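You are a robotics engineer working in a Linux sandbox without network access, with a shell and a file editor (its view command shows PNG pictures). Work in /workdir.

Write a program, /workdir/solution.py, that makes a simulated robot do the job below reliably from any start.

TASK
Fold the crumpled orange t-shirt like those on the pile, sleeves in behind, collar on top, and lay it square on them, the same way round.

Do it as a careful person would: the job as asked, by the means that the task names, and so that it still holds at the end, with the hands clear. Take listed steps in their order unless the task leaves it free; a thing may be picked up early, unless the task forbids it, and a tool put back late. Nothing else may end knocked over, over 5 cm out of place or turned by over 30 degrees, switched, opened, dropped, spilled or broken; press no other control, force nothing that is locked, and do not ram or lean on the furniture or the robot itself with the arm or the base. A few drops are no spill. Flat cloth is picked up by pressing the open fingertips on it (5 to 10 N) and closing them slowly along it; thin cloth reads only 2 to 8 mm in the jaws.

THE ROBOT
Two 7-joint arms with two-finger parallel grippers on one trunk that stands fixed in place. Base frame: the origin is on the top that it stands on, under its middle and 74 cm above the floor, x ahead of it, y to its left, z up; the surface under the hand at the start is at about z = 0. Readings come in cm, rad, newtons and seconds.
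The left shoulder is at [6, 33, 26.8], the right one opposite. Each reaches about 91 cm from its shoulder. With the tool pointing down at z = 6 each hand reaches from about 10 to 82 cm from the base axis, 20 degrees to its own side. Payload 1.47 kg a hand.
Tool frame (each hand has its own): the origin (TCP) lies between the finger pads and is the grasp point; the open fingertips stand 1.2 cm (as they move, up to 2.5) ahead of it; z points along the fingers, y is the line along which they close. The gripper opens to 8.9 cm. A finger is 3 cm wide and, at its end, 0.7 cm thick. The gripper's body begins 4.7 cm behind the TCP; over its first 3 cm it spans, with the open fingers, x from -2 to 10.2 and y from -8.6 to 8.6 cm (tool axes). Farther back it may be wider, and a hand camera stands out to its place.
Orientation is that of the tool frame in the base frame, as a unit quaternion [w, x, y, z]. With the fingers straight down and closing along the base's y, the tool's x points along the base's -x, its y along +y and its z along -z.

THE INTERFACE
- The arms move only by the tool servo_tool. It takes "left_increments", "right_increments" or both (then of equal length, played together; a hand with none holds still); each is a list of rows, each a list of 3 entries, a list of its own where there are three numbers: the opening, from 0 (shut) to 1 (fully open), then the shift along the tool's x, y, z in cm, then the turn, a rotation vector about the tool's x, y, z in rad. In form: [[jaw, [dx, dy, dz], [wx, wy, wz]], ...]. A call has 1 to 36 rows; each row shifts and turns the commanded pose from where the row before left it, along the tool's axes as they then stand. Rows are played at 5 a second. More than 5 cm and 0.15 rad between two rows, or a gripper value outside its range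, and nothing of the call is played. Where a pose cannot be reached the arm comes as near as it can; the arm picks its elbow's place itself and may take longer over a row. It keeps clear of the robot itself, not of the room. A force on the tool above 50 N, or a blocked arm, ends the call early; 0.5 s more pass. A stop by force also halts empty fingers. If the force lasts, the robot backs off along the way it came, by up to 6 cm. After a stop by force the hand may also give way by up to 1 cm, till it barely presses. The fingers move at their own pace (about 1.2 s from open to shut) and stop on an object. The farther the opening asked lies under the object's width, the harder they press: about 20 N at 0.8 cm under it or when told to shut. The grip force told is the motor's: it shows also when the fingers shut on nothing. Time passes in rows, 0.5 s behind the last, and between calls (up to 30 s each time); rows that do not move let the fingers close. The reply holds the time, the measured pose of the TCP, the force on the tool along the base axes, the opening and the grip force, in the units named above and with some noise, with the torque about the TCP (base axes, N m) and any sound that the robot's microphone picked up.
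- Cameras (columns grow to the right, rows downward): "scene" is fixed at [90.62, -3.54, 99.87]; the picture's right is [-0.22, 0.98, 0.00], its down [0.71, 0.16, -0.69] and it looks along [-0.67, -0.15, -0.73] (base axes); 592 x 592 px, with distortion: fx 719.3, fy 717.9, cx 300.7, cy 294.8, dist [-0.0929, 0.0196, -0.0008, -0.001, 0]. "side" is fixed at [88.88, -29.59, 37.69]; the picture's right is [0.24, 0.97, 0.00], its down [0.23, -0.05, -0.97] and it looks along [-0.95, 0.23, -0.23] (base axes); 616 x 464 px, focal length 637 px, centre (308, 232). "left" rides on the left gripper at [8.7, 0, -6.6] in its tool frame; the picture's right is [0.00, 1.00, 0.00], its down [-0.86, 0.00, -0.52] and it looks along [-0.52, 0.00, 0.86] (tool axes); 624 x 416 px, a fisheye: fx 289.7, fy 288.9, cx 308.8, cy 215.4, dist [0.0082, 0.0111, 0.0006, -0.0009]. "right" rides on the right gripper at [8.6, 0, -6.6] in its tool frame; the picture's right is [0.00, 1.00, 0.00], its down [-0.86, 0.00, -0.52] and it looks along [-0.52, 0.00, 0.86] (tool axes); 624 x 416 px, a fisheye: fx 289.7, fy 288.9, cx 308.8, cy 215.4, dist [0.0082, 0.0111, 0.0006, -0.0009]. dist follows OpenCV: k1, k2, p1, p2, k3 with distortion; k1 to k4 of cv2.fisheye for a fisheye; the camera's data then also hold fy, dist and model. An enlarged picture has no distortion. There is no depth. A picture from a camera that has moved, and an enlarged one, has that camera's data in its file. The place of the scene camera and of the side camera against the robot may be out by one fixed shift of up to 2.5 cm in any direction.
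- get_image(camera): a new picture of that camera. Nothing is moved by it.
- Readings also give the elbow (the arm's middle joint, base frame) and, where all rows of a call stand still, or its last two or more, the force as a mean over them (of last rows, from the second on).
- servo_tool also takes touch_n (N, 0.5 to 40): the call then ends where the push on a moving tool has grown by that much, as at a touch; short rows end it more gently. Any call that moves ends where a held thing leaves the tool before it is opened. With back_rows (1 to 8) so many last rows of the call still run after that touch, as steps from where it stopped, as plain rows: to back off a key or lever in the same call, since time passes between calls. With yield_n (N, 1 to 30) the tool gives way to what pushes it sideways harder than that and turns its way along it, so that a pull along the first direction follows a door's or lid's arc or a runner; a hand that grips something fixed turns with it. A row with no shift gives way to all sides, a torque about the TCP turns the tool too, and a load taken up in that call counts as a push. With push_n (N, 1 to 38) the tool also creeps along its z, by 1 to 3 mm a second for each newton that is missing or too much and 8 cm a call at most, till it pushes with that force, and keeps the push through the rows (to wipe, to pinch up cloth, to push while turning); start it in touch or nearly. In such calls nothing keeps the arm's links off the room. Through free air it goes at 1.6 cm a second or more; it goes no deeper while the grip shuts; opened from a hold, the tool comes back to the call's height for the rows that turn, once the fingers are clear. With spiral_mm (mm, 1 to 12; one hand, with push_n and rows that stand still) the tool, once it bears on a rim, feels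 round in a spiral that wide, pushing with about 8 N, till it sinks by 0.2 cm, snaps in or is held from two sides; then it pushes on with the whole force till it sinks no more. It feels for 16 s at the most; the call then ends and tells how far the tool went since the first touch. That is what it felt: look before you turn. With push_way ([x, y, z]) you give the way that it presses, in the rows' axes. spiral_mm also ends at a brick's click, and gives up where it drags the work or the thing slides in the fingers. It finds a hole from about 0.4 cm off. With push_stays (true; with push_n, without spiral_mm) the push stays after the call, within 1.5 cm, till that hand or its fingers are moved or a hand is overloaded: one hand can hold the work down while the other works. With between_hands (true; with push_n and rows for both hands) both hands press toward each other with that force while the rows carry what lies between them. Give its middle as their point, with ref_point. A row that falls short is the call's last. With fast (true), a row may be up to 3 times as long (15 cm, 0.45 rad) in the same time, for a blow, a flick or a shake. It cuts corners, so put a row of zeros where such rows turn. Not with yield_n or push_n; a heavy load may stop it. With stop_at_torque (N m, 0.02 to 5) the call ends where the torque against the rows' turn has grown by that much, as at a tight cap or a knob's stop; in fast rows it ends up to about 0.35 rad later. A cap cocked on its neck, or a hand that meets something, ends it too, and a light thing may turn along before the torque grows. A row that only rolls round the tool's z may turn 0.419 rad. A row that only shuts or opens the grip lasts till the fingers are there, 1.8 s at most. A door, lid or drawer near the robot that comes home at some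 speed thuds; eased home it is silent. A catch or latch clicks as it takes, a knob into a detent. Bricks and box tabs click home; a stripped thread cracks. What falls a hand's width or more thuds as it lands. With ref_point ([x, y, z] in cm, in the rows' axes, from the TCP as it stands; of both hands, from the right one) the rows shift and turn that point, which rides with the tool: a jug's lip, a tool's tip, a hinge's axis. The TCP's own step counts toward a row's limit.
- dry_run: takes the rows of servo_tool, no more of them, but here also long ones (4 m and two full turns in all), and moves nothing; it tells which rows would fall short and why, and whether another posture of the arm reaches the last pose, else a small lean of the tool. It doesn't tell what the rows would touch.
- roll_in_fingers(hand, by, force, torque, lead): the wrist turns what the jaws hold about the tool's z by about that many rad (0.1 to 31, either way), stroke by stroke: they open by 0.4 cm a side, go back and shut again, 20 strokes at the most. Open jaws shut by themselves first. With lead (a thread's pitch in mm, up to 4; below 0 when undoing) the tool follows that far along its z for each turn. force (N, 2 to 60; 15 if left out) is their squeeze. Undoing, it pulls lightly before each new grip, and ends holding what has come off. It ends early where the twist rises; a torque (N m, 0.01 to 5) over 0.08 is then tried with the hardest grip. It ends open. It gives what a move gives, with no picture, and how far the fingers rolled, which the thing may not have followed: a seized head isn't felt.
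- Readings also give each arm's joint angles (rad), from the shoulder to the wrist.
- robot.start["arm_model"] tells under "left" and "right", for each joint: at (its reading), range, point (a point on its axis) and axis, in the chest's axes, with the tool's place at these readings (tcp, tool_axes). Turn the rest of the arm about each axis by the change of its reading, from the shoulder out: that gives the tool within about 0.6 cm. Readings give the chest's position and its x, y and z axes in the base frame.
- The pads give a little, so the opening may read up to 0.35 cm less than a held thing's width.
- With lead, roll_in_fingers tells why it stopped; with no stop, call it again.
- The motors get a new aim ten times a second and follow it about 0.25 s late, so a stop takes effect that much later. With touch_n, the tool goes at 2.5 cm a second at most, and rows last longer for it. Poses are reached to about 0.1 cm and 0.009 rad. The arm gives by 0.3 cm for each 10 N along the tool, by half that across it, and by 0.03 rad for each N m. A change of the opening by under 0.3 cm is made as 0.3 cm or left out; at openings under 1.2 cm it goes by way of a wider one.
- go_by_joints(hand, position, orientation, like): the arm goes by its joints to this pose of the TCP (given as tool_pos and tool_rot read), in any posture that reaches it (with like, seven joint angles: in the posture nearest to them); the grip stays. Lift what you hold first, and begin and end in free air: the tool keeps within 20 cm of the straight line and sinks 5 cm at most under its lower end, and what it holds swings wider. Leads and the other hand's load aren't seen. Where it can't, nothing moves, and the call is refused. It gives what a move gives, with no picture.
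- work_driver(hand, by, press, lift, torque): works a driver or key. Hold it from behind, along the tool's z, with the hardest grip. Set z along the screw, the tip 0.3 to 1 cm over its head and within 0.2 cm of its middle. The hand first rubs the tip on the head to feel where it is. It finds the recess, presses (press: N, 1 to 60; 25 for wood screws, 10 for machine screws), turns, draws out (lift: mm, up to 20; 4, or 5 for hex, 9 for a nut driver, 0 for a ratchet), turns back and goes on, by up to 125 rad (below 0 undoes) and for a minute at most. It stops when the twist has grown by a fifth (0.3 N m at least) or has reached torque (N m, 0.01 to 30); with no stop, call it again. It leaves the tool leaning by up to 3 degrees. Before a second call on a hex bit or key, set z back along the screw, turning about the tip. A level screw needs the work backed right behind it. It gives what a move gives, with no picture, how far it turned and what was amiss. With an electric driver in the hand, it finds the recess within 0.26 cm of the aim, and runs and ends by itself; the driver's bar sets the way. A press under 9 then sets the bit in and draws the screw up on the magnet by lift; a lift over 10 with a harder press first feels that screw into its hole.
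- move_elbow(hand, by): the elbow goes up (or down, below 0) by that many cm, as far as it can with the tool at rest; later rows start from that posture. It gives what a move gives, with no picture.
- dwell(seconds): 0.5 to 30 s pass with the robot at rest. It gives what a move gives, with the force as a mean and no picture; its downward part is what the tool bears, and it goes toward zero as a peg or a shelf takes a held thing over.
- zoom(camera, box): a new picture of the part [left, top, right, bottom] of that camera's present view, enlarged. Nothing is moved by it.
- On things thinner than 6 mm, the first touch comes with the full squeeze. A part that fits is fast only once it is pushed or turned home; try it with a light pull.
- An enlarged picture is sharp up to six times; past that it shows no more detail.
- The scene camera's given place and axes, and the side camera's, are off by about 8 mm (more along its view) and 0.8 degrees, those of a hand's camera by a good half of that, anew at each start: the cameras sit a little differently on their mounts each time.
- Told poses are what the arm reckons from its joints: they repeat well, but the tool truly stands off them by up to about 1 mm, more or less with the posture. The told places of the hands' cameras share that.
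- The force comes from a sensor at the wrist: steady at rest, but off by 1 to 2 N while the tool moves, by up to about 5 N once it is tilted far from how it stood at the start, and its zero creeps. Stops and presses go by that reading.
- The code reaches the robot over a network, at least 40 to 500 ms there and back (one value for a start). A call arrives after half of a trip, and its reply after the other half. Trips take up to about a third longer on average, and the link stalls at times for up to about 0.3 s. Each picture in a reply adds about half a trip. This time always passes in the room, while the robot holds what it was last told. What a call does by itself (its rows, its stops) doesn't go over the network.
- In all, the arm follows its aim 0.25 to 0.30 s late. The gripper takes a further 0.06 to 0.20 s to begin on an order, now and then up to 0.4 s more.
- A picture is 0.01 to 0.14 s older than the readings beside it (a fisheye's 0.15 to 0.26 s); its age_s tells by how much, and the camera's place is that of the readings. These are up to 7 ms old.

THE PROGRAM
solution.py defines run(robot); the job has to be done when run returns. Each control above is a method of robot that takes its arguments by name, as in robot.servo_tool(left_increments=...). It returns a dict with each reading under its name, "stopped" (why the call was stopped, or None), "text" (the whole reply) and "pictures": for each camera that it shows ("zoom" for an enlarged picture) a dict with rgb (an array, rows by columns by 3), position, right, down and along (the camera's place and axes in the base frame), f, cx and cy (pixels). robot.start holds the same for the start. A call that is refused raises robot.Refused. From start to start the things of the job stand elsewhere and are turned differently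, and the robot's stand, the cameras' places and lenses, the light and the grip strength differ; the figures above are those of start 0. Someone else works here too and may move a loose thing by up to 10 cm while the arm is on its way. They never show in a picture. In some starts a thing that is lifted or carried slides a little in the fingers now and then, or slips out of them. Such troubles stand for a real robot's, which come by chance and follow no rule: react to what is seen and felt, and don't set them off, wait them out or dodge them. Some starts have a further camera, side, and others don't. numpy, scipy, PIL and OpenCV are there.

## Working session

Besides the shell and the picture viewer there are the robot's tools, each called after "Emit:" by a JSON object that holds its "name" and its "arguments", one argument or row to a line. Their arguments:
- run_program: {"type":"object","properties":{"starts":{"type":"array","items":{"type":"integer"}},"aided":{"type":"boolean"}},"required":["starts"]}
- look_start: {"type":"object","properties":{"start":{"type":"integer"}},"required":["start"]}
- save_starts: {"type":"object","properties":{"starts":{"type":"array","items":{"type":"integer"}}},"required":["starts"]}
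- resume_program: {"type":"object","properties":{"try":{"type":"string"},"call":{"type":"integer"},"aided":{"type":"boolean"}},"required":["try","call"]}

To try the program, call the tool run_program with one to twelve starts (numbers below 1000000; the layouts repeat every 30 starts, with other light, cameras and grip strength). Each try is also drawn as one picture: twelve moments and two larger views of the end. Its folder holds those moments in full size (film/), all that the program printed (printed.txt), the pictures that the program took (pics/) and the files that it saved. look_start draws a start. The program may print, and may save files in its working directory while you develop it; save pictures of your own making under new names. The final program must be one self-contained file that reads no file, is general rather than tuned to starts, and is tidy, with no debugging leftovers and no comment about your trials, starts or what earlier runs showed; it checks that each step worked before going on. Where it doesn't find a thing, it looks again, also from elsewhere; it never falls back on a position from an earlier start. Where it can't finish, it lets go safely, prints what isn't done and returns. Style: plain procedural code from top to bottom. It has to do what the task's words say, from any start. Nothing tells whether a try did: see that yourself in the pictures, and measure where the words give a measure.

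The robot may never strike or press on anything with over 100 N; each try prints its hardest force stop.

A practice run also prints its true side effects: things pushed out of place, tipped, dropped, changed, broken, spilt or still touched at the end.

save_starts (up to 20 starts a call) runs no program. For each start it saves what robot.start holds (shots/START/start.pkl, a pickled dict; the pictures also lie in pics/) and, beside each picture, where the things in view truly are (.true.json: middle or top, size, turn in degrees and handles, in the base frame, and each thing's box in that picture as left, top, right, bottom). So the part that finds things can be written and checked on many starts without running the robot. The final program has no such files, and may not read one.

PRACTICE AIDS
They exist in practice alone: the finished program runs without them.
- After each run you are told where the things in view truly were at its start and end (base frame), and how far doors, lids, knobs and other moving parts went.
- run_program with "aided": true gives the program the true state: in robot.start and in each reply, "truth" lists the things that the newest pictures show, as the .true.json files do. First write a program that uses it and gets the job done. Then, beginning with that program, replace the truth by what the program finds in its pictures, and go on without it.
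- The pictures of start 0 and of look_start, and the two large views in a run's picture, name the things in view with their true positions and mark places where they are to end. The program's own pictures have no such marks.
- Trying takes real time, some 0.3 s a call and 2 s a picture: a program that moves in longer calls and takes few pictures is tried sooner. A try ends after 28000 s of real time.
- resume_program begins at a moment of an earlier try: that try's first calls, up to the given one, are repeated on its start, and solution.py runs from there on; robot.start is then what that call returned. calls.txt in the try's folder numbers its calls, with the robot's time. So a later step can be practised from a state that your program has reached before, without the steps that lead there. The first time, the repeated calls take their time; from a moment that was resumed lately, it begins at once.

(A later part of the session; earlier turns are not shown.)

```bash
cd /workdir; cat dev/p1_motion.py
```

```text
import numpy as np
import cv2
from scipy import ndimage
from scipy.spatial import cKDTree
from scipy.spatial.transform import Rotation as Rot

# A pose is [x, y, z, yaw, lean x, lean y, jaw] in cm and degrees; x, y and z are those of the shut
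# fingertips. With no lean the fingers point straight down; the lean is the way that the wrist tips
# over. Yaw is not wrapped.
HANDS = ("left", "right")
SIDE = {"left": 1, "right": -1}
FINGERTIPS = np.array([0, 0, 2.45])  # in the tool frame, with the jaws half shut or more
FULL_OPENING = 8.9
FINGERS_DOWN = np.diag([-1.0, 1.0, -1.0])
# Balls that cover an arm which stands straight up: link, place from the shoulder, radius.
ARM_BALLS = np.array([
    (0, 0, 0, -24, 6), (0, 0, 0, -18, 4.8), (0, 0, 0, -12, 4.8), (1, 0, -1, -5, 5), (1, 0, -2, 0, 5),
    (2, 0, 8, 0, 5), (2, 0, 8, 8, 5), (2, 0, 2, 13, 5), (3, 0, 0, 19, 5), (3, 3, -4, 25, 5),
    (3, 5.2, -5, 29.3, 5), (4, 5.2, 5, 29.3, 5), (4, 2, 7, 35, 5), (4, -2.5, 7, 40, 4.5),
    (4, -2.5, 0, 42, 4.8), (5, -2.5, -1, 49, 4.6), (5, -2.5, -5, 56, 4), (5, -2.5, -6.5, 63.6, 4.2),
    (6, -2.5, 1, 63.6, 4.6), (6, -10.1, 0, 62, 4.6), (6, -10.1, 0, 68, 4.4)])
# Balls that cover a gripper, in the tool frame: place, shift along y when fully open, radius.
HAND_BALLS = np.array([
    (0, 0, -14, 0, 4.5), (0, 2.5, -9, 0, 4), (0, -2.5, -9, 0, 4), (-4.5, 0, -9, 0, 2.6), (5, 0, -10, 0, 2),
    (8.7, 0, -7.5, 0, 2.4), (0, 3, -4, 3.8, 1.8), (0, -3, -4, -3.8, 1.8), (0, 0.5, 0, 4.4, 1.5),
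    (0, -0.5, 0, -4.4, 1.5)])
RADII = np.r_[ARM_BALLS[:, 4], HAND_BALLS[:, 4]]
MAST = np.array([(0, 0, 1, 4.8), (1, 0, 9, 4), (-5, 0, 9, 3.5)] + [(-0.1 * z, 0, z, 2.5) for z in range(14, 95, 4)])
ROOM = 3.0  # cm that a route should leave to all obstacles

W = {}  # what is known at present: the robot, its last readings, the room


def learn_arms(start):
    """Works out each arm's joint axes in the posture where all joints read zero."""
    W["arm"] = {}
    for hand in HANDS:
        model = start["arm_model"][hand]
        axes = np.array(model["axis"], float)
        arm = {"axes": axes / np.linalg.norm(axes, axis=1, keepdims=True), "range": np.array(model["range"]),
               "points": np.array(model["point"]) + start["chest position"]}
        turns, shifts = link_frames(arm, -np.array(model["at"])[None])
        turns, shifts = turns[0], shifts[0]
        arm["points"] = np.einsum("kij,kj->ki", turns[:7], arm["points"]) + shifts[:7]
        arm["axes"] = np.einsum("kij,kj->ki", turns[:7], arm["axes"])
        arm["tcp"] = turns[7] @ (np.array(model["tcp"]) + start["chest position"]) + shifts[7]
        arm["tool"] = turns[7] @ np.array(model["tool_axes"]).T
        arm["tips"] = arm["tcp"] + arm["tool"] @ FINGERTIPS
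        W["arm"][hand] = arm


def link_frames(arm, q):
    """The turn and shift of every link for each row of joint angles."""
    turns, shifts = [np.tile(np.eye(3), (len(q), 1, 1))], [np.zeros((len(q), 3))]
    for k in range(7):
        cross = np.cross(np.eye(3), arm["axes"][k])
        angle = q[:, k, None, None]
        turn = np.eye(3) + np.sin(angle) * cross + (1 - np.cos(angle)) * (cross @ cross)
        shifts.append(shifts[-1] + np.einsum("nij,nj->ni", turns[-1], arm["points"][k] - turn @ arm["points"][k]))
        turns.append(turns[-1] @ turn)
    return np.stack(turns, 1), np.stack(shifts, 1)


def orientation(poses):
    poses = np.atleast_2d(poses)
    lean = np.radians(np.c_[-poses[:, 5], poses[:, 4], np.zeros(len(poses))])
    return Rot.from_rotvec(lean) * Rot.from_euler("z", poses[:, 3], degrees=True) * Rot.from_matrix(FINGERS_DOWN)


def tool_turn(hand):
    return Rot.from_quat(np.roll(W["now"][hand + "_tool_rot"], -1))


def joints(hand):
    return np.array(W["now"][hand + "_joint angles"], float)


def foot(hand):
    return W["arm"][hand]["points"][0, :2]


def pose_of(hand):
    """The measured pose, with the yaw counted on as far as the last joint is wound."""
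    turn = tool_turn(hand)
    place = W["now"][hand + "_tool_pos"] + turn.apply(FINGERTIPS)
    up = turn.apply([0, 0, -1])
    lean = up[:2] / max(np.hypot(*up[:2]), 1e-9) * np.degrees(np.arccos(np.clip(up[2], -1, 1)))
    across = Rot.from_rotvec(np.radians([lean[1], -lean[0], 0])).apply(turn.apply([0, 1, 0]))
    yaw = np.degrees(np.arctan2(-across[0], across[1]))
    reach = place[:2] + 27 * up[:2] - foot(hand)
    wound = np.degrees(np.arctan2(reach[1], reach[0]) + SIDE[hand] * joints(hand)[6]) + 180
    return np.r_[place, yaw + 360 * round((wound - yaw) / 360), lean, W["jaw"][hand]]


def follow(hand, q, paths):
    """Joint angles along each path as the servo picks them, and how far it misses each pose."""
    arm, q = W["arm"][hand], np.tile(q, (len(paths), 1))
    aims = orientation(paths.reshape(-1, 7)).as_matrix().reshape(*paths.shape[:2], 3, 3)
    turns, shifts = link_frames(arm, q)
    tips = turns[:, 7] @ arm["tips"] + shifts[:, 7]
    angles, misses = [], []
    for k in range(paths.shape[1]):
        for _ in range(2):
            axes = np.einsum("nkij,kj->nki", turns[:, :7], arm["axes"])
            points = np.einsum("nkij,kj->nki", turns[:, :7], arm["points"]) + shifts[:, :7]
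            twist = Rot.from_matrix(aims[:, k] @ (turns[:, 7] @ arm["tool"]).transpose(0, 2, 1)).as_rotvec()
            error = np.c_[(paths[:, k, :3] - tips) / 100, twist]
            jacobian = np.concatenate([np.cross(axes, tips[:, None] - points) / 100, axes], 2)
            gram = jacobian.transpose(0, 2, 1) @ jacobian + 1e-4 * np.eye(6)
            q = q + np.clip(jacobian @ np.linalg.solve(gram, error[..., None]), -0.5, 0.5)[..., 0]
            turns, shifts = link_frames(arm, q)
            tips = turns[:, 7] @ arm["tips"] + shifts[:, 7]
        angles.append(q)
        misses.append(np.linalg.norm(paths[:, k, :3] - tips, axis=1))
    return np.stack(angles, 1), np.stack(misses, 1)


def balls(hand, q, jaw):
    """The centres of the balls that cover arm and gripper, for each row of joint angles."""
    arm = W["arm"][hand]
    turns, shifts = link_frames(arm, q)
    link = np.r_[ARM_BALLS[:, 0], np.full(len(HAND_BALLS), 7)].astype(int)
    local = HAND_BALLS[:, :3] + jaw[:, None, None] * np.outer(HAND_BALLS[:, 3], [0, 1, 0])
    rest = np.concatenate([np.tile(ARM_BALLS[:, 1:4] + arm["points"][0], (len(q), 1, 1)),
                           local @ arm["tool"].T + arm["tcp"]], 1)
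    return np.einsum("nkij,nkj->nki", turns[:, link], rest) + shifts[:, link]


def gaps(a, a_radii, b, b_radii):
    """The least gap between two sets of balls."""
    squares = (a * a).sum(-1)[..., :, None] + (b * b).sum(-1)[..., None, :] - 2 * a @ np.swapaxes(b, -1, -2)
    return (np.sqrt(np.maximum(squares, 0)) - a_radii[:, None] - b_radii).min((-1, -2))


def room_for(hand, paths):
    """The balls at each pose of each path, and the room in cm that is left there to each limit and obstacle."""
    q, miss = follow(hand, joints(hand), paths)
    c = balls(hand, q.reshape(-1, 7), paths[..., 6].ravel()).reshape(*q.shape[:2], -1, 3)
    low, high = W["arm"][hand]["range"].T
    return c, np.stack([
        5 - 5 * miss,
        75 - np.linalg.norm(c[..., 19, :] - W["arm"][hand]["points"][0], axis=-1),
        25 * np.minimum(q - low, high - q).min(-1),
        np.minimum(gaps(c[..., 16:, :], RADII[16:], c[..., :8, :], RADII[:8]),
                   gaps(c[..., 21:, :], RADII[21:], c[..., 8:15, :], RADII[8:15])),
        gaps(c[..., 5:, :], RADII[5:], MAST[:, :3], MAST[:, 3]),
        np.minimum(c[..., 0] - RADII - W["walls"][0], W["walls"][1] - c[..., 0] - RADII + 1).min(-1),
        2 * (c[..., 5:-2, 2] - RADII[5:-2]).min(-1),
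        gaps(c[..., 5:-2, :], RADII[5:-2], W["things"][:, :3], W["things"][:, 3]) + 2], -1)


def spread(hand, routes, counts):
    """Fills in the poses between the corners of each route, from where the hand stands."""
    corners = np.concatenate([np.tile(pose_of(hand), (len(routes), 1, 1)), routes], 1)
    return np.concatenate([a[:, None] + (b - a)[:, None] * (np.arange(1, n + 1) / n)[:, None]
                           for a, b, n in zip(corners.transpose(1, 0, 2), routes.transpose(1, 0, 2), counts)], 1)


def leg_rows(routes, step, turn):
    """How many rows each leg of the routes takes at so many cm and degrees a row."""
    counts = 1
    for hand, options in routes.items():
        legs = np.diff(np.concatenate([np.tile(pose_of(hand), (len(options), 1, 1)), options], 1), axis=1)
        need = np.maximum(np.linalg.norm(legs[..., :3], axis=-1) / step, np.linalg.norm(legs[..., 3:6], axis=-1) / turn)
        counts = np.maximum(counts, np.ceil(need.max(0)).astype(int))
    return counts


def leeway(*spans):
    """Ways in which a route may be bent: one for each entry, of each corner, that has a span."""
    spans = np.array(spans, float)
    return np.array([np.where(np.arange(spans.size) == k, spans.ravel(), 0).reshape(spans.shape)
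                     for k in np.flatnonzero(spans)]).reshape(-1, *spans.shape)


def lack(rooms):
    return np.maximum(ROOM - rooms, 0).reshape(len(rooms), -1)


def bend(routes, ways, counts):
    """Bends both hands' routes, as little as it takes, till they leave room. Gives routes, room and their cost."""
    split = len(ways["left"])
    amounts, best = np.zeros(split + len(ways["right"])), None
    for attempt in range(9):
        bent, c, rooms = {}, {}, {}
        for hand, own in zip(HANDS, (amounts[:split], amounts[split:])):
            nudges = own + 0.05 * np.eye(len(own) + 1, len(own), -1)
            bent[hand] = routes[hand] + np.tensordot(nudges, ways[hand], 1)
            c[hand], rooms[hand] = room_for(hand, spread(hand, bent[hand], counts))
        lefts = np.r_[0:split + 1, np.zeros(len(amounts) - split, int)]
        rights = np.r_[np.zeros(split + 1, int), 1:len(amounts) - split + 1]
        apart = gaps(c["left"][lefts], RADII, c["right"][rights], RADII)[..., None] - 0.5
        both = np.concatenate([rooms["left"][lefts], rooms["right"][rights], apart], -1)
        room = both[0].min()
        cost = 2 * max(ROOM - room, 0) + 0.1 * amounts @ amounts
        if best is None or cost < best[2]:
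            best = {hand: bent[hand][0] for hand in HANDS}, room, cost
            W["explain"] = "it%d bend %.1f " % (attempt, amounts @ amounts) + " ".join("%s%s %.1f@%d" % ("LR="[k // 8], "reach stretch joints self mast walls table things".split()[k % 8] if k < 16 else "", both[0, :, k].min(), np.searchsorted(np.cumsum(counts), both[0, :, k].argmin() + 1)) for k in range(17) if both[0, :, k].min() < 2.2)  #DEV
        if room > ROOM - 0.7 or not len(amounts) or room < -25 + 4 * min(attempt, 5):
            break
        lacks = lack(both)
        slopes = (lacks[1:] - lacks[0]) / 0.05
        step = np.linalg.solve(slopes @ slopes.T + 0.6 * np.eye(len(amounts)), slopes @ lacks[0] + 0.2 * amounts)
        amounts = amounts - step / max(1, np.abs(step).max() / 0.8)
    return best


def choose(options):
    """Picks and bends a route for each hand, out of its list of (route, ways to bend it, cost)."""
    routes = {hand: np.array([option[0] for option in options[hand]], float) for hand in HANDS}
    counts = leg_rows(routes, 7, 30)
    c, costs = {}, {}
    for hand in HANDS:
        c[hand], rooms = room_for(hand, spread(hand, routes[hand], counts))
        costs[hand] = lack(rooms).max(1) + [option[2] for option in options[hand]]
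    crowding = np.array([lack(gaps(each, RADII, c["right"], RADII)).max(1) for each in c["left"]])
    totals, best = np.add.outer(costs["left"], costs["right"]) + 0.7 * crowding, None
    for k in np.argsort(totals, axis=None)[:3]:
        picks = {hand: options[hand][i] for hand, i in zip(HANDS, np.unravel_index(k, totals.shape))}
        picked = {hand: np.array(picks[hand][0], float) for hand in HANDS}
        bent, room, cost = bend(picked, {hand: picks[hand][1] for hand in HANDS},
                                leg_rows({hand: picked[hand][None] for hand in HANDS}, 7, 30))
        cost += sum(picks[hand][2] for hand in HANDS)
        if best is None or cost < best["cost"]:
            best = {"routes": bent, "room": room, "cost": cost}
            best["explain"] = W["explain"]  #DEV
        if best["room"] > ROOM - 1.2:
            break
    return best


def move(routes, step=4.6, turn=8.0, rows=1, **options):
    """Plays the hands' routes together, at least `rows` rows to a leg. False if the robot stopped short.

    Where cloth slips out of a hand, that is noted and the routes are played to their end."""
    routes = {hand: np.array(route, float).reshape(1, -1, 7) for hand, route in routes.items()}
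    counts = np.maximum(leg_rows(routes, step, turn), rows)
    paths = {hand: spread(hand, route, counts)[0] for hand, route in routes.items()}
    longest = 3 if options.get("fast") else 1
    done = 0
    while done < counts.sum():
        parts, increments = {hand: path[done:done + 36] for hand, path in paths.items()}, {}
        for hand, part in parts.items():
            turns = Rot.concatenate([tool_turn(hand), orientation(part)])
            places = np.vstack([pose_of(hand)[:3], part[:, :3]]) - turns.apply(FINGERTIPS)
            shifts = turns[:-1].inv().apply(np.diff(places, axis=0))
            twists = (turns[:-1].inv() * turns[1:]).as_rotvec()
            shifts[0] *= min(1, 4.95 * longest / max(np.linalg.norm(shifts[0]), 1e-9))
            twists[0] *= min(1, 0.149 * longest / max(np.linalg.norm(twists[0]), 1e-9))
            increments[hand + "_increments"] = [[float(np.clip(jaw, 0, 1)), s.tolist(), t.tolist()]
                                                for jaw, s, t in zip(part[:, 6], shifts, twists)]
        W["now"] = W["robot"].servo_tool(**increments, **options)
        why = W["now"]["stopped"]
        off = sum(np.linalg.norm(part[:, :3] - pose_of(hand)[:3], axis=1) for hand, part in parts.items())
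        last = int(np.argmin(off)) if why else len(off) - 1
        W["jaw"].update({hand: float(part[last, 6]) for hand, part in parts.items()})
        note_reply(paths)  #DEV
        if why and "left the tool" in why:
            W["slipped"] = True
        elif why or (off[last] > 2.5 and "push_n" not in options):
            return False
        done += last + 1
    return True


def changed(pose, **parts):
    """A copy of the pose with some of xy, z, yaw, lean and jaw replaced."""
    pose = np.array(pose, float)
    for name, where in (("xy", slice(0, 2)), ("z", 2), ("yaw", 3), ("lean", slice(4, 6)), ("jaw", 6)):
        if name in parts:
            pose[where] = parts[name]
    return pose


def heading(degrees):
    return np.array([np.cos(np.radians(degrees)), np.sin(np.radians(degrees))])


def bearing(vector):
    return np.degrees(np.arctan2(vector[1], vector[0]))


def unit(vector):
    return np.asarray(vector, float) / max(np.linalg.norm(vector), 1e-9)


def normal(vector):
    return np.array([-vector[1], vector[0]])
```

```bash
cd /workdir; cat dev/p2_view.py
```

```text
CELL = 0.25  # cm to a cell of the map of the table; rows run along x, columns along y
MAP_FROM = np.array([-25.0, -80.0])
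MAP_SHAPE = (400, 640)
PLACES = MAP_FROM + CELL * np.indices(MAP_SHAPE).transpose(1, 2, 0)
# Half the outline of the flat shirt, in cm across from its middle line and along from its hem.
HEM_CORNER, ARMPIT, CUFF, SLEEVE_TIP = np.array([(17.0, 0), (16.8, 27.3), (20.1, 26.2), (25.5, 34.7)])
SHOULDER, NECK = np.array([(15.2, 41.0), (5.9, 45.2)])
FOLDED = (21.3, 23.6)  # about the width and length of a folded shirt
PRINT_MARGINS = (14.5, 10.6, 7.4, 10.6)  # from the middle of its print to the collar, a side, the fold and a side
SIDE_OUTLINE = np.array([(4, 0), HEM_CORNER, ARMPIT, CUFF, SLEEVE_TIP, SHOULDER, NECK])


def take_picture(camera):
    reply = W["robot"].get_image(camera=camera)
    W["truth"] = reply.get("truth")  #DEV
    return reply["pictures"][camera]


def top_view(picture, height):
    """A hand camera's picture as a map of the level at that height, and the cells that it shows."""
    offset = np.dstack([PLACES, np.full(MAP_SHAPE, height)]) - picture["position"]
    x, y, z = offset @ picture["right"], offset @ picture["down"], offset @ picture["along"]
    radius = np.hypot(x, y) + 1e-9
    angle = np.arctan2(radius, z)
    scale = angle * np.polyval(np.r_[picture["dist"][::-1], 1], angle ** 2) / radius
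    columns, rows = picture["cx"] + picture["f"] * x * scale, picture["cy"] + picture["fy"] * y * scale
    rgb = np.ascontiguousarray(picture["rgb"])
    view = cv2.remap(rgb, columns.astype(np.float32), rows.astype(np.float32), cv2.INTER_LINEAR)
    seen = (angle < 1.04) & (rows > 1) & (rows < len(rgb) - 2) & (columns > 1) & (columns < rgb.shape[1] - 2)
    view = cv2.GaussianBlur(view.astype(np.float32), (0, 0), 0.7) + 1
    pale = seen & (view[..., 2] > 0.6 * view[..., 0]) & (PLACES[..., 0] < 48)
    bright = view[pale].sum(1) > np.median(view[pale].sum(1))
    return view / np.median(view[pale][bright], axis=0), seen


def orange(view):
    red, green, blue = view.transpose(2, 0, 1)
    return (green < 0.7 * red) & (blue < 0.6 * red) & (red > 0.15)


def depth_in(mask):
    """How far each cell lies inside the mask, in cm; below zero outside."""
    inside, outside = (cv2.distanceTransform(m.astype(np.uint8), cv2.DIST_L2, 0) for m in (mask, ~mask))
    return CELL * np.where(mask, inside - 0.5, 0.5 - outside)


def value_at(field, places):
    cells = (np.asarray(places, float) - MAP_FROM) / CELL
    return ndimage.map_coordinates(field, np.moveaxis(cells, -1, 0), order=1, mode="nearest")


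def blobs(mask, least):
    """The connected parts of a mask that cover at least so many square cm, the largest first."""
    labels, count = ndimage.label(mask)
    areas = np.bincount(labels.ravel(), minlength=count + 1)[1:] * CELL ** 2
    return [labels == k + 1 for k in np.argsort(-areas) if areas[k] >= least]


def box_of(mask, along=None):
    """Middle, direction, width and length of the smallest rectangle round a mask, and how full it is."""
    points = PLACES[mask].astype(np.float32)
    middle, (length, width), angle = cv2.minAreaRect(points)
    way = heading(angle)
    if width > length if along is None else abs(way @ along) < 0.707:
        way, width, length = normal(way), length, width
    if along is not None and way @ along < 0:
        way = -way
    width, length = width + CELL, length + CELL
    return {"middle": np.array(middle), "along": way, "width": width, "length": length,
            "fill": len(points) * CELL ** 2 / (width * length)}


def beyond_box(box, places):
    """How far places lie outside a rectangle; below zero inside."""
    offset = places - box["middle"]
    return np.maximum(np.abs(offset @ box["along"]) - box["length"] / 2,
                      np.abs(offset @ normal(box["along"])) - box["width"] / 2)


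def find_table_end(views):
    """Where the table ends ahead, and whether a board stands there rather than the grey floor lying beyond."""
    x, middle = PLACES[:, 0, 0], np.abs(PLACES[0, :, 1]) < 24
    bare = np.hstack([np.where((view[..., 1:2] < 0.58 * view[..., :1]), 1.0, view)[:, middle] for view, _ in views])
    profile = np.log(np.median(bare, axis=1))
    steps = np.abs(ndimage.gaussian_filter1d(profile, 2, axis=0, order=1)).sum(1) * ((x > 40) & (x < 71))
    end = np.argmax(steps > 0.6 * steps.max())
    end += np.argmax(steps[end:end + 8])
    red, _, blue = np.median(profile[end + 4:end + 16], axis=0)
    return x[end], red - blue > 0.3


def find_print(view, seen, near=None):
    """The rectangle of a whole white print that lies on orange cloth, or None."""
    cloth = orange(view) & seen
    holes = ndimage.binary_fill_holes(cloth) & ~cloth
    for hole in blobs(holes, 60):
        box = box_of(hole)
        if box["fill"] > 0.82 and box["length"] < 14 and (near is None or np.linalg.norm(box["middle"] - near) < 14):
            return box
    return None


def find_cloth(views):
    """The shirt's silhouette from both hands' views, with its outline and how much of the print shows."""
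    fields, weights, holes = [], [], []
    for view, seen in views:
        cloth = orange(view) & seen & (PLACES[..., 0] < W["end"] + (-0.5 if W["board"] else 3))
        cloth = ndimage.binary_opening(cloth & (beyond_box(W["pile"], PLACES) > 0.6), iterations=1)
        solid = ndimage.binary_fill_holes(cloth)
        holes.append(solid & ~cloth & (view[..., 2] > 0.55 * view[..., 0]))
        fields.append(np.clip(depth_in(solid), -4, 4))
        weights.append(np.clip(depth_in(seen), 0.001, 2))
    field = np.average(fields, axis=0, weights=weights)
    parts = blobs((field > 0) & (beyond_box(W["pile"], PLACES) > 0.6), 60)
    clear = [(part & (beyond_box(W["pile"], PLACES) > 6) & (np.abs(PLACES[..., 1]) < 42)).sum() for part in parts]
    if not parts or max(clear) * CELL ** 2 < 40:
        return None
    mask = ndimage.binary_fill_holes(parts[int(np.argmax(clear))])
    contour = max(cv2.findContours(mask.astype(np.uint8), cv2.RETR_EXTERNAL, cv2.CHAIN_APPROX_NONE)[0], key=len)
    outline = ndimage.gaussian_filter1d(MAP_FROM + CELL * contour[:, 0, ::-1], 1.5, axis=0, mode="wrap")
    normals = np.roll(outline, -3, 0) - np.roll(outline, 3, 0)
    normals = np.c_[normals[:, 1], -normals[:, 0]] / (np.linalg.norm(normals, axis=1, keepdims=True) + 1e-9)
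    normals *= np.sign(np.sum((outline - outline.mean(0)) * normals))
    known = depth_in(views[0][1] | views[1][1])
    real = (value_at(known, outline) > 0.8) & (outline[:, 0] < W["end"] - 0.8)
    return {"mask": mask, "depth": depth_in(mask), "area": mask.sum() * CELL ** 2, "middle": PLACES[mask].mean(0),
            "outline": (outline + 0.5 * CELL * normals)[real], "normals": normals[real],
            "print": min((hole & mask).sum() for hole in holes) * CELL ** 2}


def find_corners(cloth):
    """The silhouette's jutting corners: place, the way into the cloth, and the share of a disc that cloth fills."""
    inside = PLACES[cloth["mask"]][::3]
    tree, corners = cKDTree(inside), []
    shares = 3 * CELL ** 2 * tree.query_ball_point(cloth["outline"], 4.5, return_length=True) / (np.pi * 4.5 ** 2)
    for k in np.argsort(shares):
        tip = cloth["outline"][k]
        if shares[k] < 0.43 and all(np.linalg.norm(tip - other[0]) > 5 for other in corners):
            corners.append((tip, unit(inside[tree.query_ball_point(tip, 4.5)].mean(0) - tip), shares[k]))
    return corners


def sample_outline(corners):
    """Points a centimetre apart along an open polygon, with their outward normals and the edge each lies on."""
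    points, normals, edges = [], [], []
    for k, (a, b) in enumerate(zip(corners, corners[1:])):
        count = int(np.linalg.norm(b - a))
        points += [a + (b - a) * (i + 0.5) / count for i in range(count)]
        normals += [-normal(unit(b - a))] * count
        edges += [k] * count
    return np.array(points), np.array(normals), np.array(edges)


def match_sides(cloth):
    """Lays one side of the flat shirt's outline on the silhouette in all likely ways; the best fits come first."""
    points, normals, edges = sample_outline(SIDE_OUTLINE)
    weights = np.array([1.0, 1.0, 2.0, 1.5, 1.2, 0.6])[edges]
    tree = cKDTree(np.c_[cloth["outline"], 3 * cloth["normals"]])
    across = np.tile(cloth["normals"][::6], (2, 1))
    mirror = np.repeat([1, -1], len(across) // 2)[:, None]
    along = mirror * across[:, ::-1] * [-1, 1]
    origin = np.tile(cloth["outline"][::6], (2, 1)) - HEM_CORNER[0] * across - ARMPIT[1] / 2 * along
    for slack in np.geomspace(3, 0.8, 12):
        axes = np.stack([across, along], 1)
        places, ways = origin[:, None] + points @ axes, normals @ axes
        misses, nearest = tree.query(np.concatenate([places, 3 * ways], 2))
        trust = weights / (1 + (misses / slack) ** 2) ** 2
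        pivot = places.mean(1)
        arms, pull = places - pivot[:, None], cloth["normals"][nearest]
        slopes = np.dstack([pull, arms[..., 0] * pull[..., 1] - arms[..., 1] * pull[..., 0]])
        errors = ((cloth["outline"][nearest] - places) * pull).sum(2)
        gram = np.einsum("nk,nki,nkj->nij", trust, slopes, slopes) + np.diag([0.3, 0.3, 50])
        step = np.linalg.solve(gram, np.einsum("nk,nki,nk->ni", trust, slopes, errors)[..., None])[..., 0]
        spin = Rot.from_euler("z", step[:, 2:]).as_matrix()[:, :2, :2]
        origin, across, along = (np.einsum("nij,nj->ni", spin, v) for v in (origin - pivot, across, along))
        origin = origin + pivot + step[:, :2]
    misses = np.where(places[..., 0] > W["end"] - 0.8, np.minimum(misses, 2), np.minimum(misses, 3))
    costs, sides = misses @ weights / weights.sum(), []
    for k in np.argsort(costs)[:30]:
        if all(np.linalg.norm(places[k] - side["places"], axis=1).mean() > 4 for side in sides):
            sides.append({"origin": origin[k], "across": across[k], "along": along[k], "cost": costs[k],
                          "places": places[k], "misses": np.bincount(edges, misses[k]) / np.bincount(edges)})
    return sides


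def on_shirt(side, point):
    """The place on the table of a point given across and along the shirt."""
    return side["origin"] + np.asarray(point, float) @ [side["across"], side["along"]]


def edge_along(depth, start, way):
    """How far a silhouette reaches from a place inside it along a direction."""
    steps = np.arange(0, 60, 0.1)
    return steps[np.argmax(value_at(depth, start + steps[:, None] * way) < 0)]


def measure_pile(pictures, near):
    """The pile's rectangle, with `along` toward the collar, its top and its print, from two pictures; or None."""
    marks = [find_print(*top_view(picture, 3), near) for picture in pictures]
    if None in marks:
        return None
    rays = [(picture["position"][:2] - mark["middle"]) / (picture["position"][2] - 3)
            for picture, mark in zip(pictures, marks)]
    rise = (marks[0]["middle"] - marks[1]["middle"]) @ (rays[1] - rays[0]) / np.sum((rays[1] - rays[0]) ** 2)
    mark = (marks[0]["middle"] + marks[1]["middle"] + rise * (rays[0] + rays[1])) / 2
    solid = np.all([ndimage.binary_fill_holes(orange(top_view(picture, 3 + rise)[0])) for picture in pictures], 0)
    ways = [heading(bearing(marks[0]["along"]) + turn) for turn in (0, 90, 180, 270)]
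    reaches = np.array([edge_along(depth_in(solid), mark, way) for way in ways])
    misfits = [np.minimum(np.abs(np.roll(reaches, -k) - PRINT_MARGINS), 4).sum() for k in range(4)]
    along = ways[int(np.argmin(misfits))]
    rough = {"middle": mark + 4.1 * along, "along": along, "width": FOLDED[0], "length": FOLDED[1]}
    parts = blobs(solid & (beyond_box(rough, PLACES) < 4), 300)
    if min(misfits) > 9 or not parts:
        return None
    return dict(box_of(parts[0], along), top=3 + rise, mark=mark, rough=rough)
```

```bash
cd /workdir; cat dev/p3_hands.py
```

```text
LOOK = {"left": np.array([36, 15, 43.5, 0, 16, 0, 1.0]), "right": np.array([36, -15, 43.5, 360, 16, 0, 1.0])}
PARK = {"left": np.array([36, 42, 34, 20, 0, 0, 1.0]), "right": np.array([36, -42, 34, 340, 0, 0, 1.0])}
LOOK_POSTURE = [0.45, -0.1, 0, 1.45, 0.1, 2.0, -2.66]
LEAN_CHANGES = np.mgrid[-50:51:5, -50:51:5].reshape(2, -1).T
# How far the entries of a route's corner may be changed to make room.
FIXED, LEANING, FREE = (0,) * 7, (0, 0, 0, 0, 15, 15, 0), (8, 8, 4, 50, 25, 25, 0)


def upward(leans):
    """The direction from the fingertips to the wrist."""
    angles = np.radians(np.linalg.norm(leans, axis=-1, keepdims=True))
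    return np.concatenate([np.radians(leans) * np.sinc(angles / np.pi), np.cos(angles)], -1)


def easy_lean(hand, tips, lean):
    """The lean nearest to the wanted one that keeps the wrist within reach and off foot, mast and board."""
    leans = np.asarray(lean, float) + LEAN_CHANGES
    wrists = tips + 28.5 * upward(leans)
    reach = wrists - W["arm"][hand]["points"][0]
    strains = [25 - np.hypot(reach[:, 0], reach[:, 1]), np.linalg.norm(reach, axis=1) - 67,
               13 - np.hypot(wrists[:, 0] + 3, wrists[:, 1]), wrists[:, 0] + 10 - W["walls"][1],
               np.linalg.norm(leans, axis=1) - 55]
    return leans[np.argmin(np.linalg.norm(LEAN_CHANGES, axis=1) + 20 * np.maximum(strains, 0).sum(0))]


def raised(pose, by):
    return changed(pose, z=pose[2] + by)


def grip_at(edge, inward, opening, height=0.0):
    """A pinch across an edge: the outer finger comes down just inside it, the inner one stays put in closing."""
    return {"start": edge + (P["margin"] + opening / 2) * inward, "end": edge + (P["margin"] + opening) * inward,
            "way": inward, "opening": opening, "height": height}


def grip_round(place, way, opening):
    """A pinch that closes evenly on a place."""
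    return {"start": place, "end": place, "way": way, "opening": opening, "height": 0.3}


def station_poses(hand, stations, yaw):
    """Poses with shut jaws for stations [x, y, z, turn from the yaw, wanted lean x, lean y]."""
    return [np.r_[s[:3], yaw + s[3], easy_lean(hand, s[:3], s[4:]), 0] for s in np.array(stations, float)]


def grip_routes(hand, grip, stations):
    """Ways to come down on a grip, shut the jaws and take the cloth through the stations."""
    carried, options = np.array(station_poses(hand, stations, 0)), []
    for yaw in (bearing(grip["way"]) - 90) % 180 + np.array([-180, 0, 180, 360]):
        if abs(yaw - bearing(grip["start"] - foot(hand)) - 180) > 200:
            continue
        tilt = np.zeros((1, 4 + len(carried), 7))
        tilt[0, 1:4, 4:6] = 10 * heading(yaw)
        ways = np.concatenate([leeway(FREE, LEANING, FIXED, FIXED, *[LEANING] * len(carried)), tilt])
        lean = easy_lean(hand, np.r_[grip["start"], 0], (0, 0)) @ heading(yaw) * heading(yaw)
        down = np.r_[grip["start"], grip["height"] + 0.8, yaw, lean, grip["opening"] / FULL_OPENING]
        over, shut = raised(down, 9), changed(down, xy=grip["end"], jaw=0)
        between = (pose_of(hand) + over) / 2
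        for cost, via in ((0, between), (0.1, changed(between, xy=(36, 22 * SIDE[hand]), z=32, yaw=yaw, lean=0))):
            options.append((np.vstack([via, over, down, shut, carried + [0, 0, 0, yaw, 0, 0, 0]]), ways,
                            cost + lean @ lean / 600))
    return options


def aside_routes(hand, count):
    """Ways for a hand that has nothing to do: staying where it is, or going out of the way."""
    return [([pose] * count, leeway(*[FIXED] * count), cost) for pose, cost in ((pose_of(hand), 0), (PARK[hand], 0.1))]


def plan(grips, stations, cost=0.0):
    """The best routes for the hands that have a grip; a hand with none keeps out of the way."""
    count = 4 + len(next(iter(stations.values())))
    chosen = choose({hand: grip_routes(hand, grips[hand], stations[hand]) if hand in grips
                     else aside_routes(hand, count) for hand in HANDS})
    log("  plan %s room %.1f cost %.1f" % (list(grips), chosen["room"], chosen["cost"] + cost), chosen["explain"], "tilts", [int(np.hypot(*chosen["routes"][h][2, 4:6])) for h in grips])  #DEV
    return dict(chosen, hands=list(grips), cost=chosen["cost"] + cost)


def best_plan(plans):
    """The cheapest of the plans that leave room, or None; one that is good enough ends the search."""
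    best = None
    for each in plans:
        if each["room"] > 0.3 and (best is None or each["cost"] < best["cost"]):
            best = each
        if best and best["cost"] < 2:
            break
    return best


def holding(hand):
    return W["jaw"][hand] < 0.05 and W["now"][hand + "_finger_gap"] > 0.13


def pinch(chosen):
    """Presses the open fingertips on the cloth and closes them along it. True if all the hands have cloth."""
    routes, hands = chosen["routes"], chosen["hands"]
    W["slipped"] = False
    if not move({hand: routes[hand][:2] for hand in HANDS}, step=9, turn=16, fast=True):
        return False
    corner = {hand: 1.5 * np.sin(np.radians(np.hypot(*routes[hand][2, 4:6]))) for hand in hands}
    if not move({hand: [raised(routes[hand][2], corner[hand] + by) for by in (1.5, 0)] for hand in hands}, step=4):
        return False
    move({hand: pose_of(hand) for hand in hands}, rows=3, push_n=7)
    closing = {}
    for hand in hands:
        down, shut = pose_of(hand), routes[hand][3]
        shares = np.linspace(0, 1 - 1.4 / FULL_OPENING / routes[hand][2][6], P["closing"] + 1)[1:]
        shift = np.r_[(shut - routes[hand][2])[:2], 0, 0, 0, 0, -down[6]]
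        closing[hand] = [down + share * shift + [0.01 * k, 0, 0, 0, 0, 0, 0]
                         for k, share in enumerate(np.r_[shares, 1, 1, 1], 1)]
    move(closing, push_n=7)
    return all(holding(hand) for hand in hands)


def carry(chosen, first, last=None, **pace):
    """Takes the cloth through some of the plan's stations."""
    return move({hand: chosen["routes"][hand][4:][first:last] for hand in chosen["hands"]}, **pace)


def let_go(hands, wipe=(0, 0)):
    """Opens the jaws and lifts them off the cloth, stroking the edge flat along `wipe` on the way."""
    routes = {}
    for hand in hands:
        here = changed(pose_of(hand), jaw=max(W["jaw"][hand], P["release"]))
        routes[hand] = [here + np.r_[share * np.asarray(wipe), rise, 0, 0, 0, 0]
                        for share, rise in ((0, 0.1), (0, 0.2), (0.2, 0.4), (0.6, 0.7), (1, 1.5), (1.2, 4), (1.2, 8))]
    move(routes)


def go_look():
    """Brings both hands to where their cameras overlook the table."""
    for _ in range(3):
        options = {}
        for hand in HANDS:
            here, goal, side = pose_of(hand), LOOK[hand], SIDE[hand]
            middle = (here + goal) / 2
            firsts = [changed((3 * here + goal) / 4, z=max(here[2], 18)), changed(here, xy=(36, 20 * side), z=24, lean=0),
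                      changed(here, xy=(30, 52 * side), z=26, lean=0)]
            seconds = [middle, changed(middle, xy=(36, 20 * side), z=32), changed(goal, xy=(36, 35 * side), z=30)]
            options[hand] = [([a, b, goal], leeway(FREE, FREE, FIXED), 0.1 * (i + j))
                             for i, a in enumerate(firsts) for j, b in enumerate(seconds)]
        chosen = choose(options)
        log("  back %.1f" % chosen["room"], chosen["explain"])  #DEV
        if move(chosen["routes"], step=9, turn=18, fast=True):
            break
    for hand in HANDS:
        if abs(joints(hand)[2]) > 0.25 or np.linalg.norm(pose_of(hand) - LOOK[hand]) > 6:
            turn = orientation(LOOK[hand])[0]
            try:
                W["now"] = W["robot"].go_by_joints(
                    hand=hand, position=(LOOK[hand][:3] - turn.apply(FINGERTIPS)).tolist(),
                    orientation=np.roll(turn.as_quat(), 1).tolist(), like=LOOK_POSTURE)
            except W["robot"].Refused:
                pass


def look():
    go_look()
    return [top_view(take_picture(hand), 0.5) for hand in HANDS]


def look_at_pile(near):
    """Takes two pictures from above a place and measures the pile there; None if there is none."""
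    hand, other = HANDS if near[1] > 0 else HANDS[::-1]
    options = []
    for yaw in range(-60, 421, 30):
        way = heading(yaw)
        a, b = (np.r_[near + 6 * way + k * normal(way), 37, yaw, 16 * way, 1] for k in (6, -6))
        via = changed((pose_of(hand) + a) / 2, xy=(36, 0.8 * near[1]))
        options.append(([via, a, b], leeway(FREE, FIXED, FIXED), abs(yaw - pose_of(hand)[3]) / 200))
    chosen = choose({hand: options, other: aside_routes(other, 3)})
    log("  pile look %.1f" % chosen["room"], chosen["explain"], chosen["routes"][hand][1].round())  #DEV
    pictures = []
    for legs in (slice(0, 2), slice(2, 3)):
        routes = {each: chosen["routes"][each][legs] for each in HANDS}
        if chosen["room"] < 0 or not move(routes, step=9, turn=18, fast=True):
            return None
        W["now"] = W["robot"].dwell(seconds=0.5)
        pictures.append(take_picture(hand))
    pile = measure_pile(pictures, near)
    log("pile", pile)  #DEV
    keep("pile", show(top_view(pictures[0], pile["top"] if pile else 4)[0], near))  #DEV
    return pile
```

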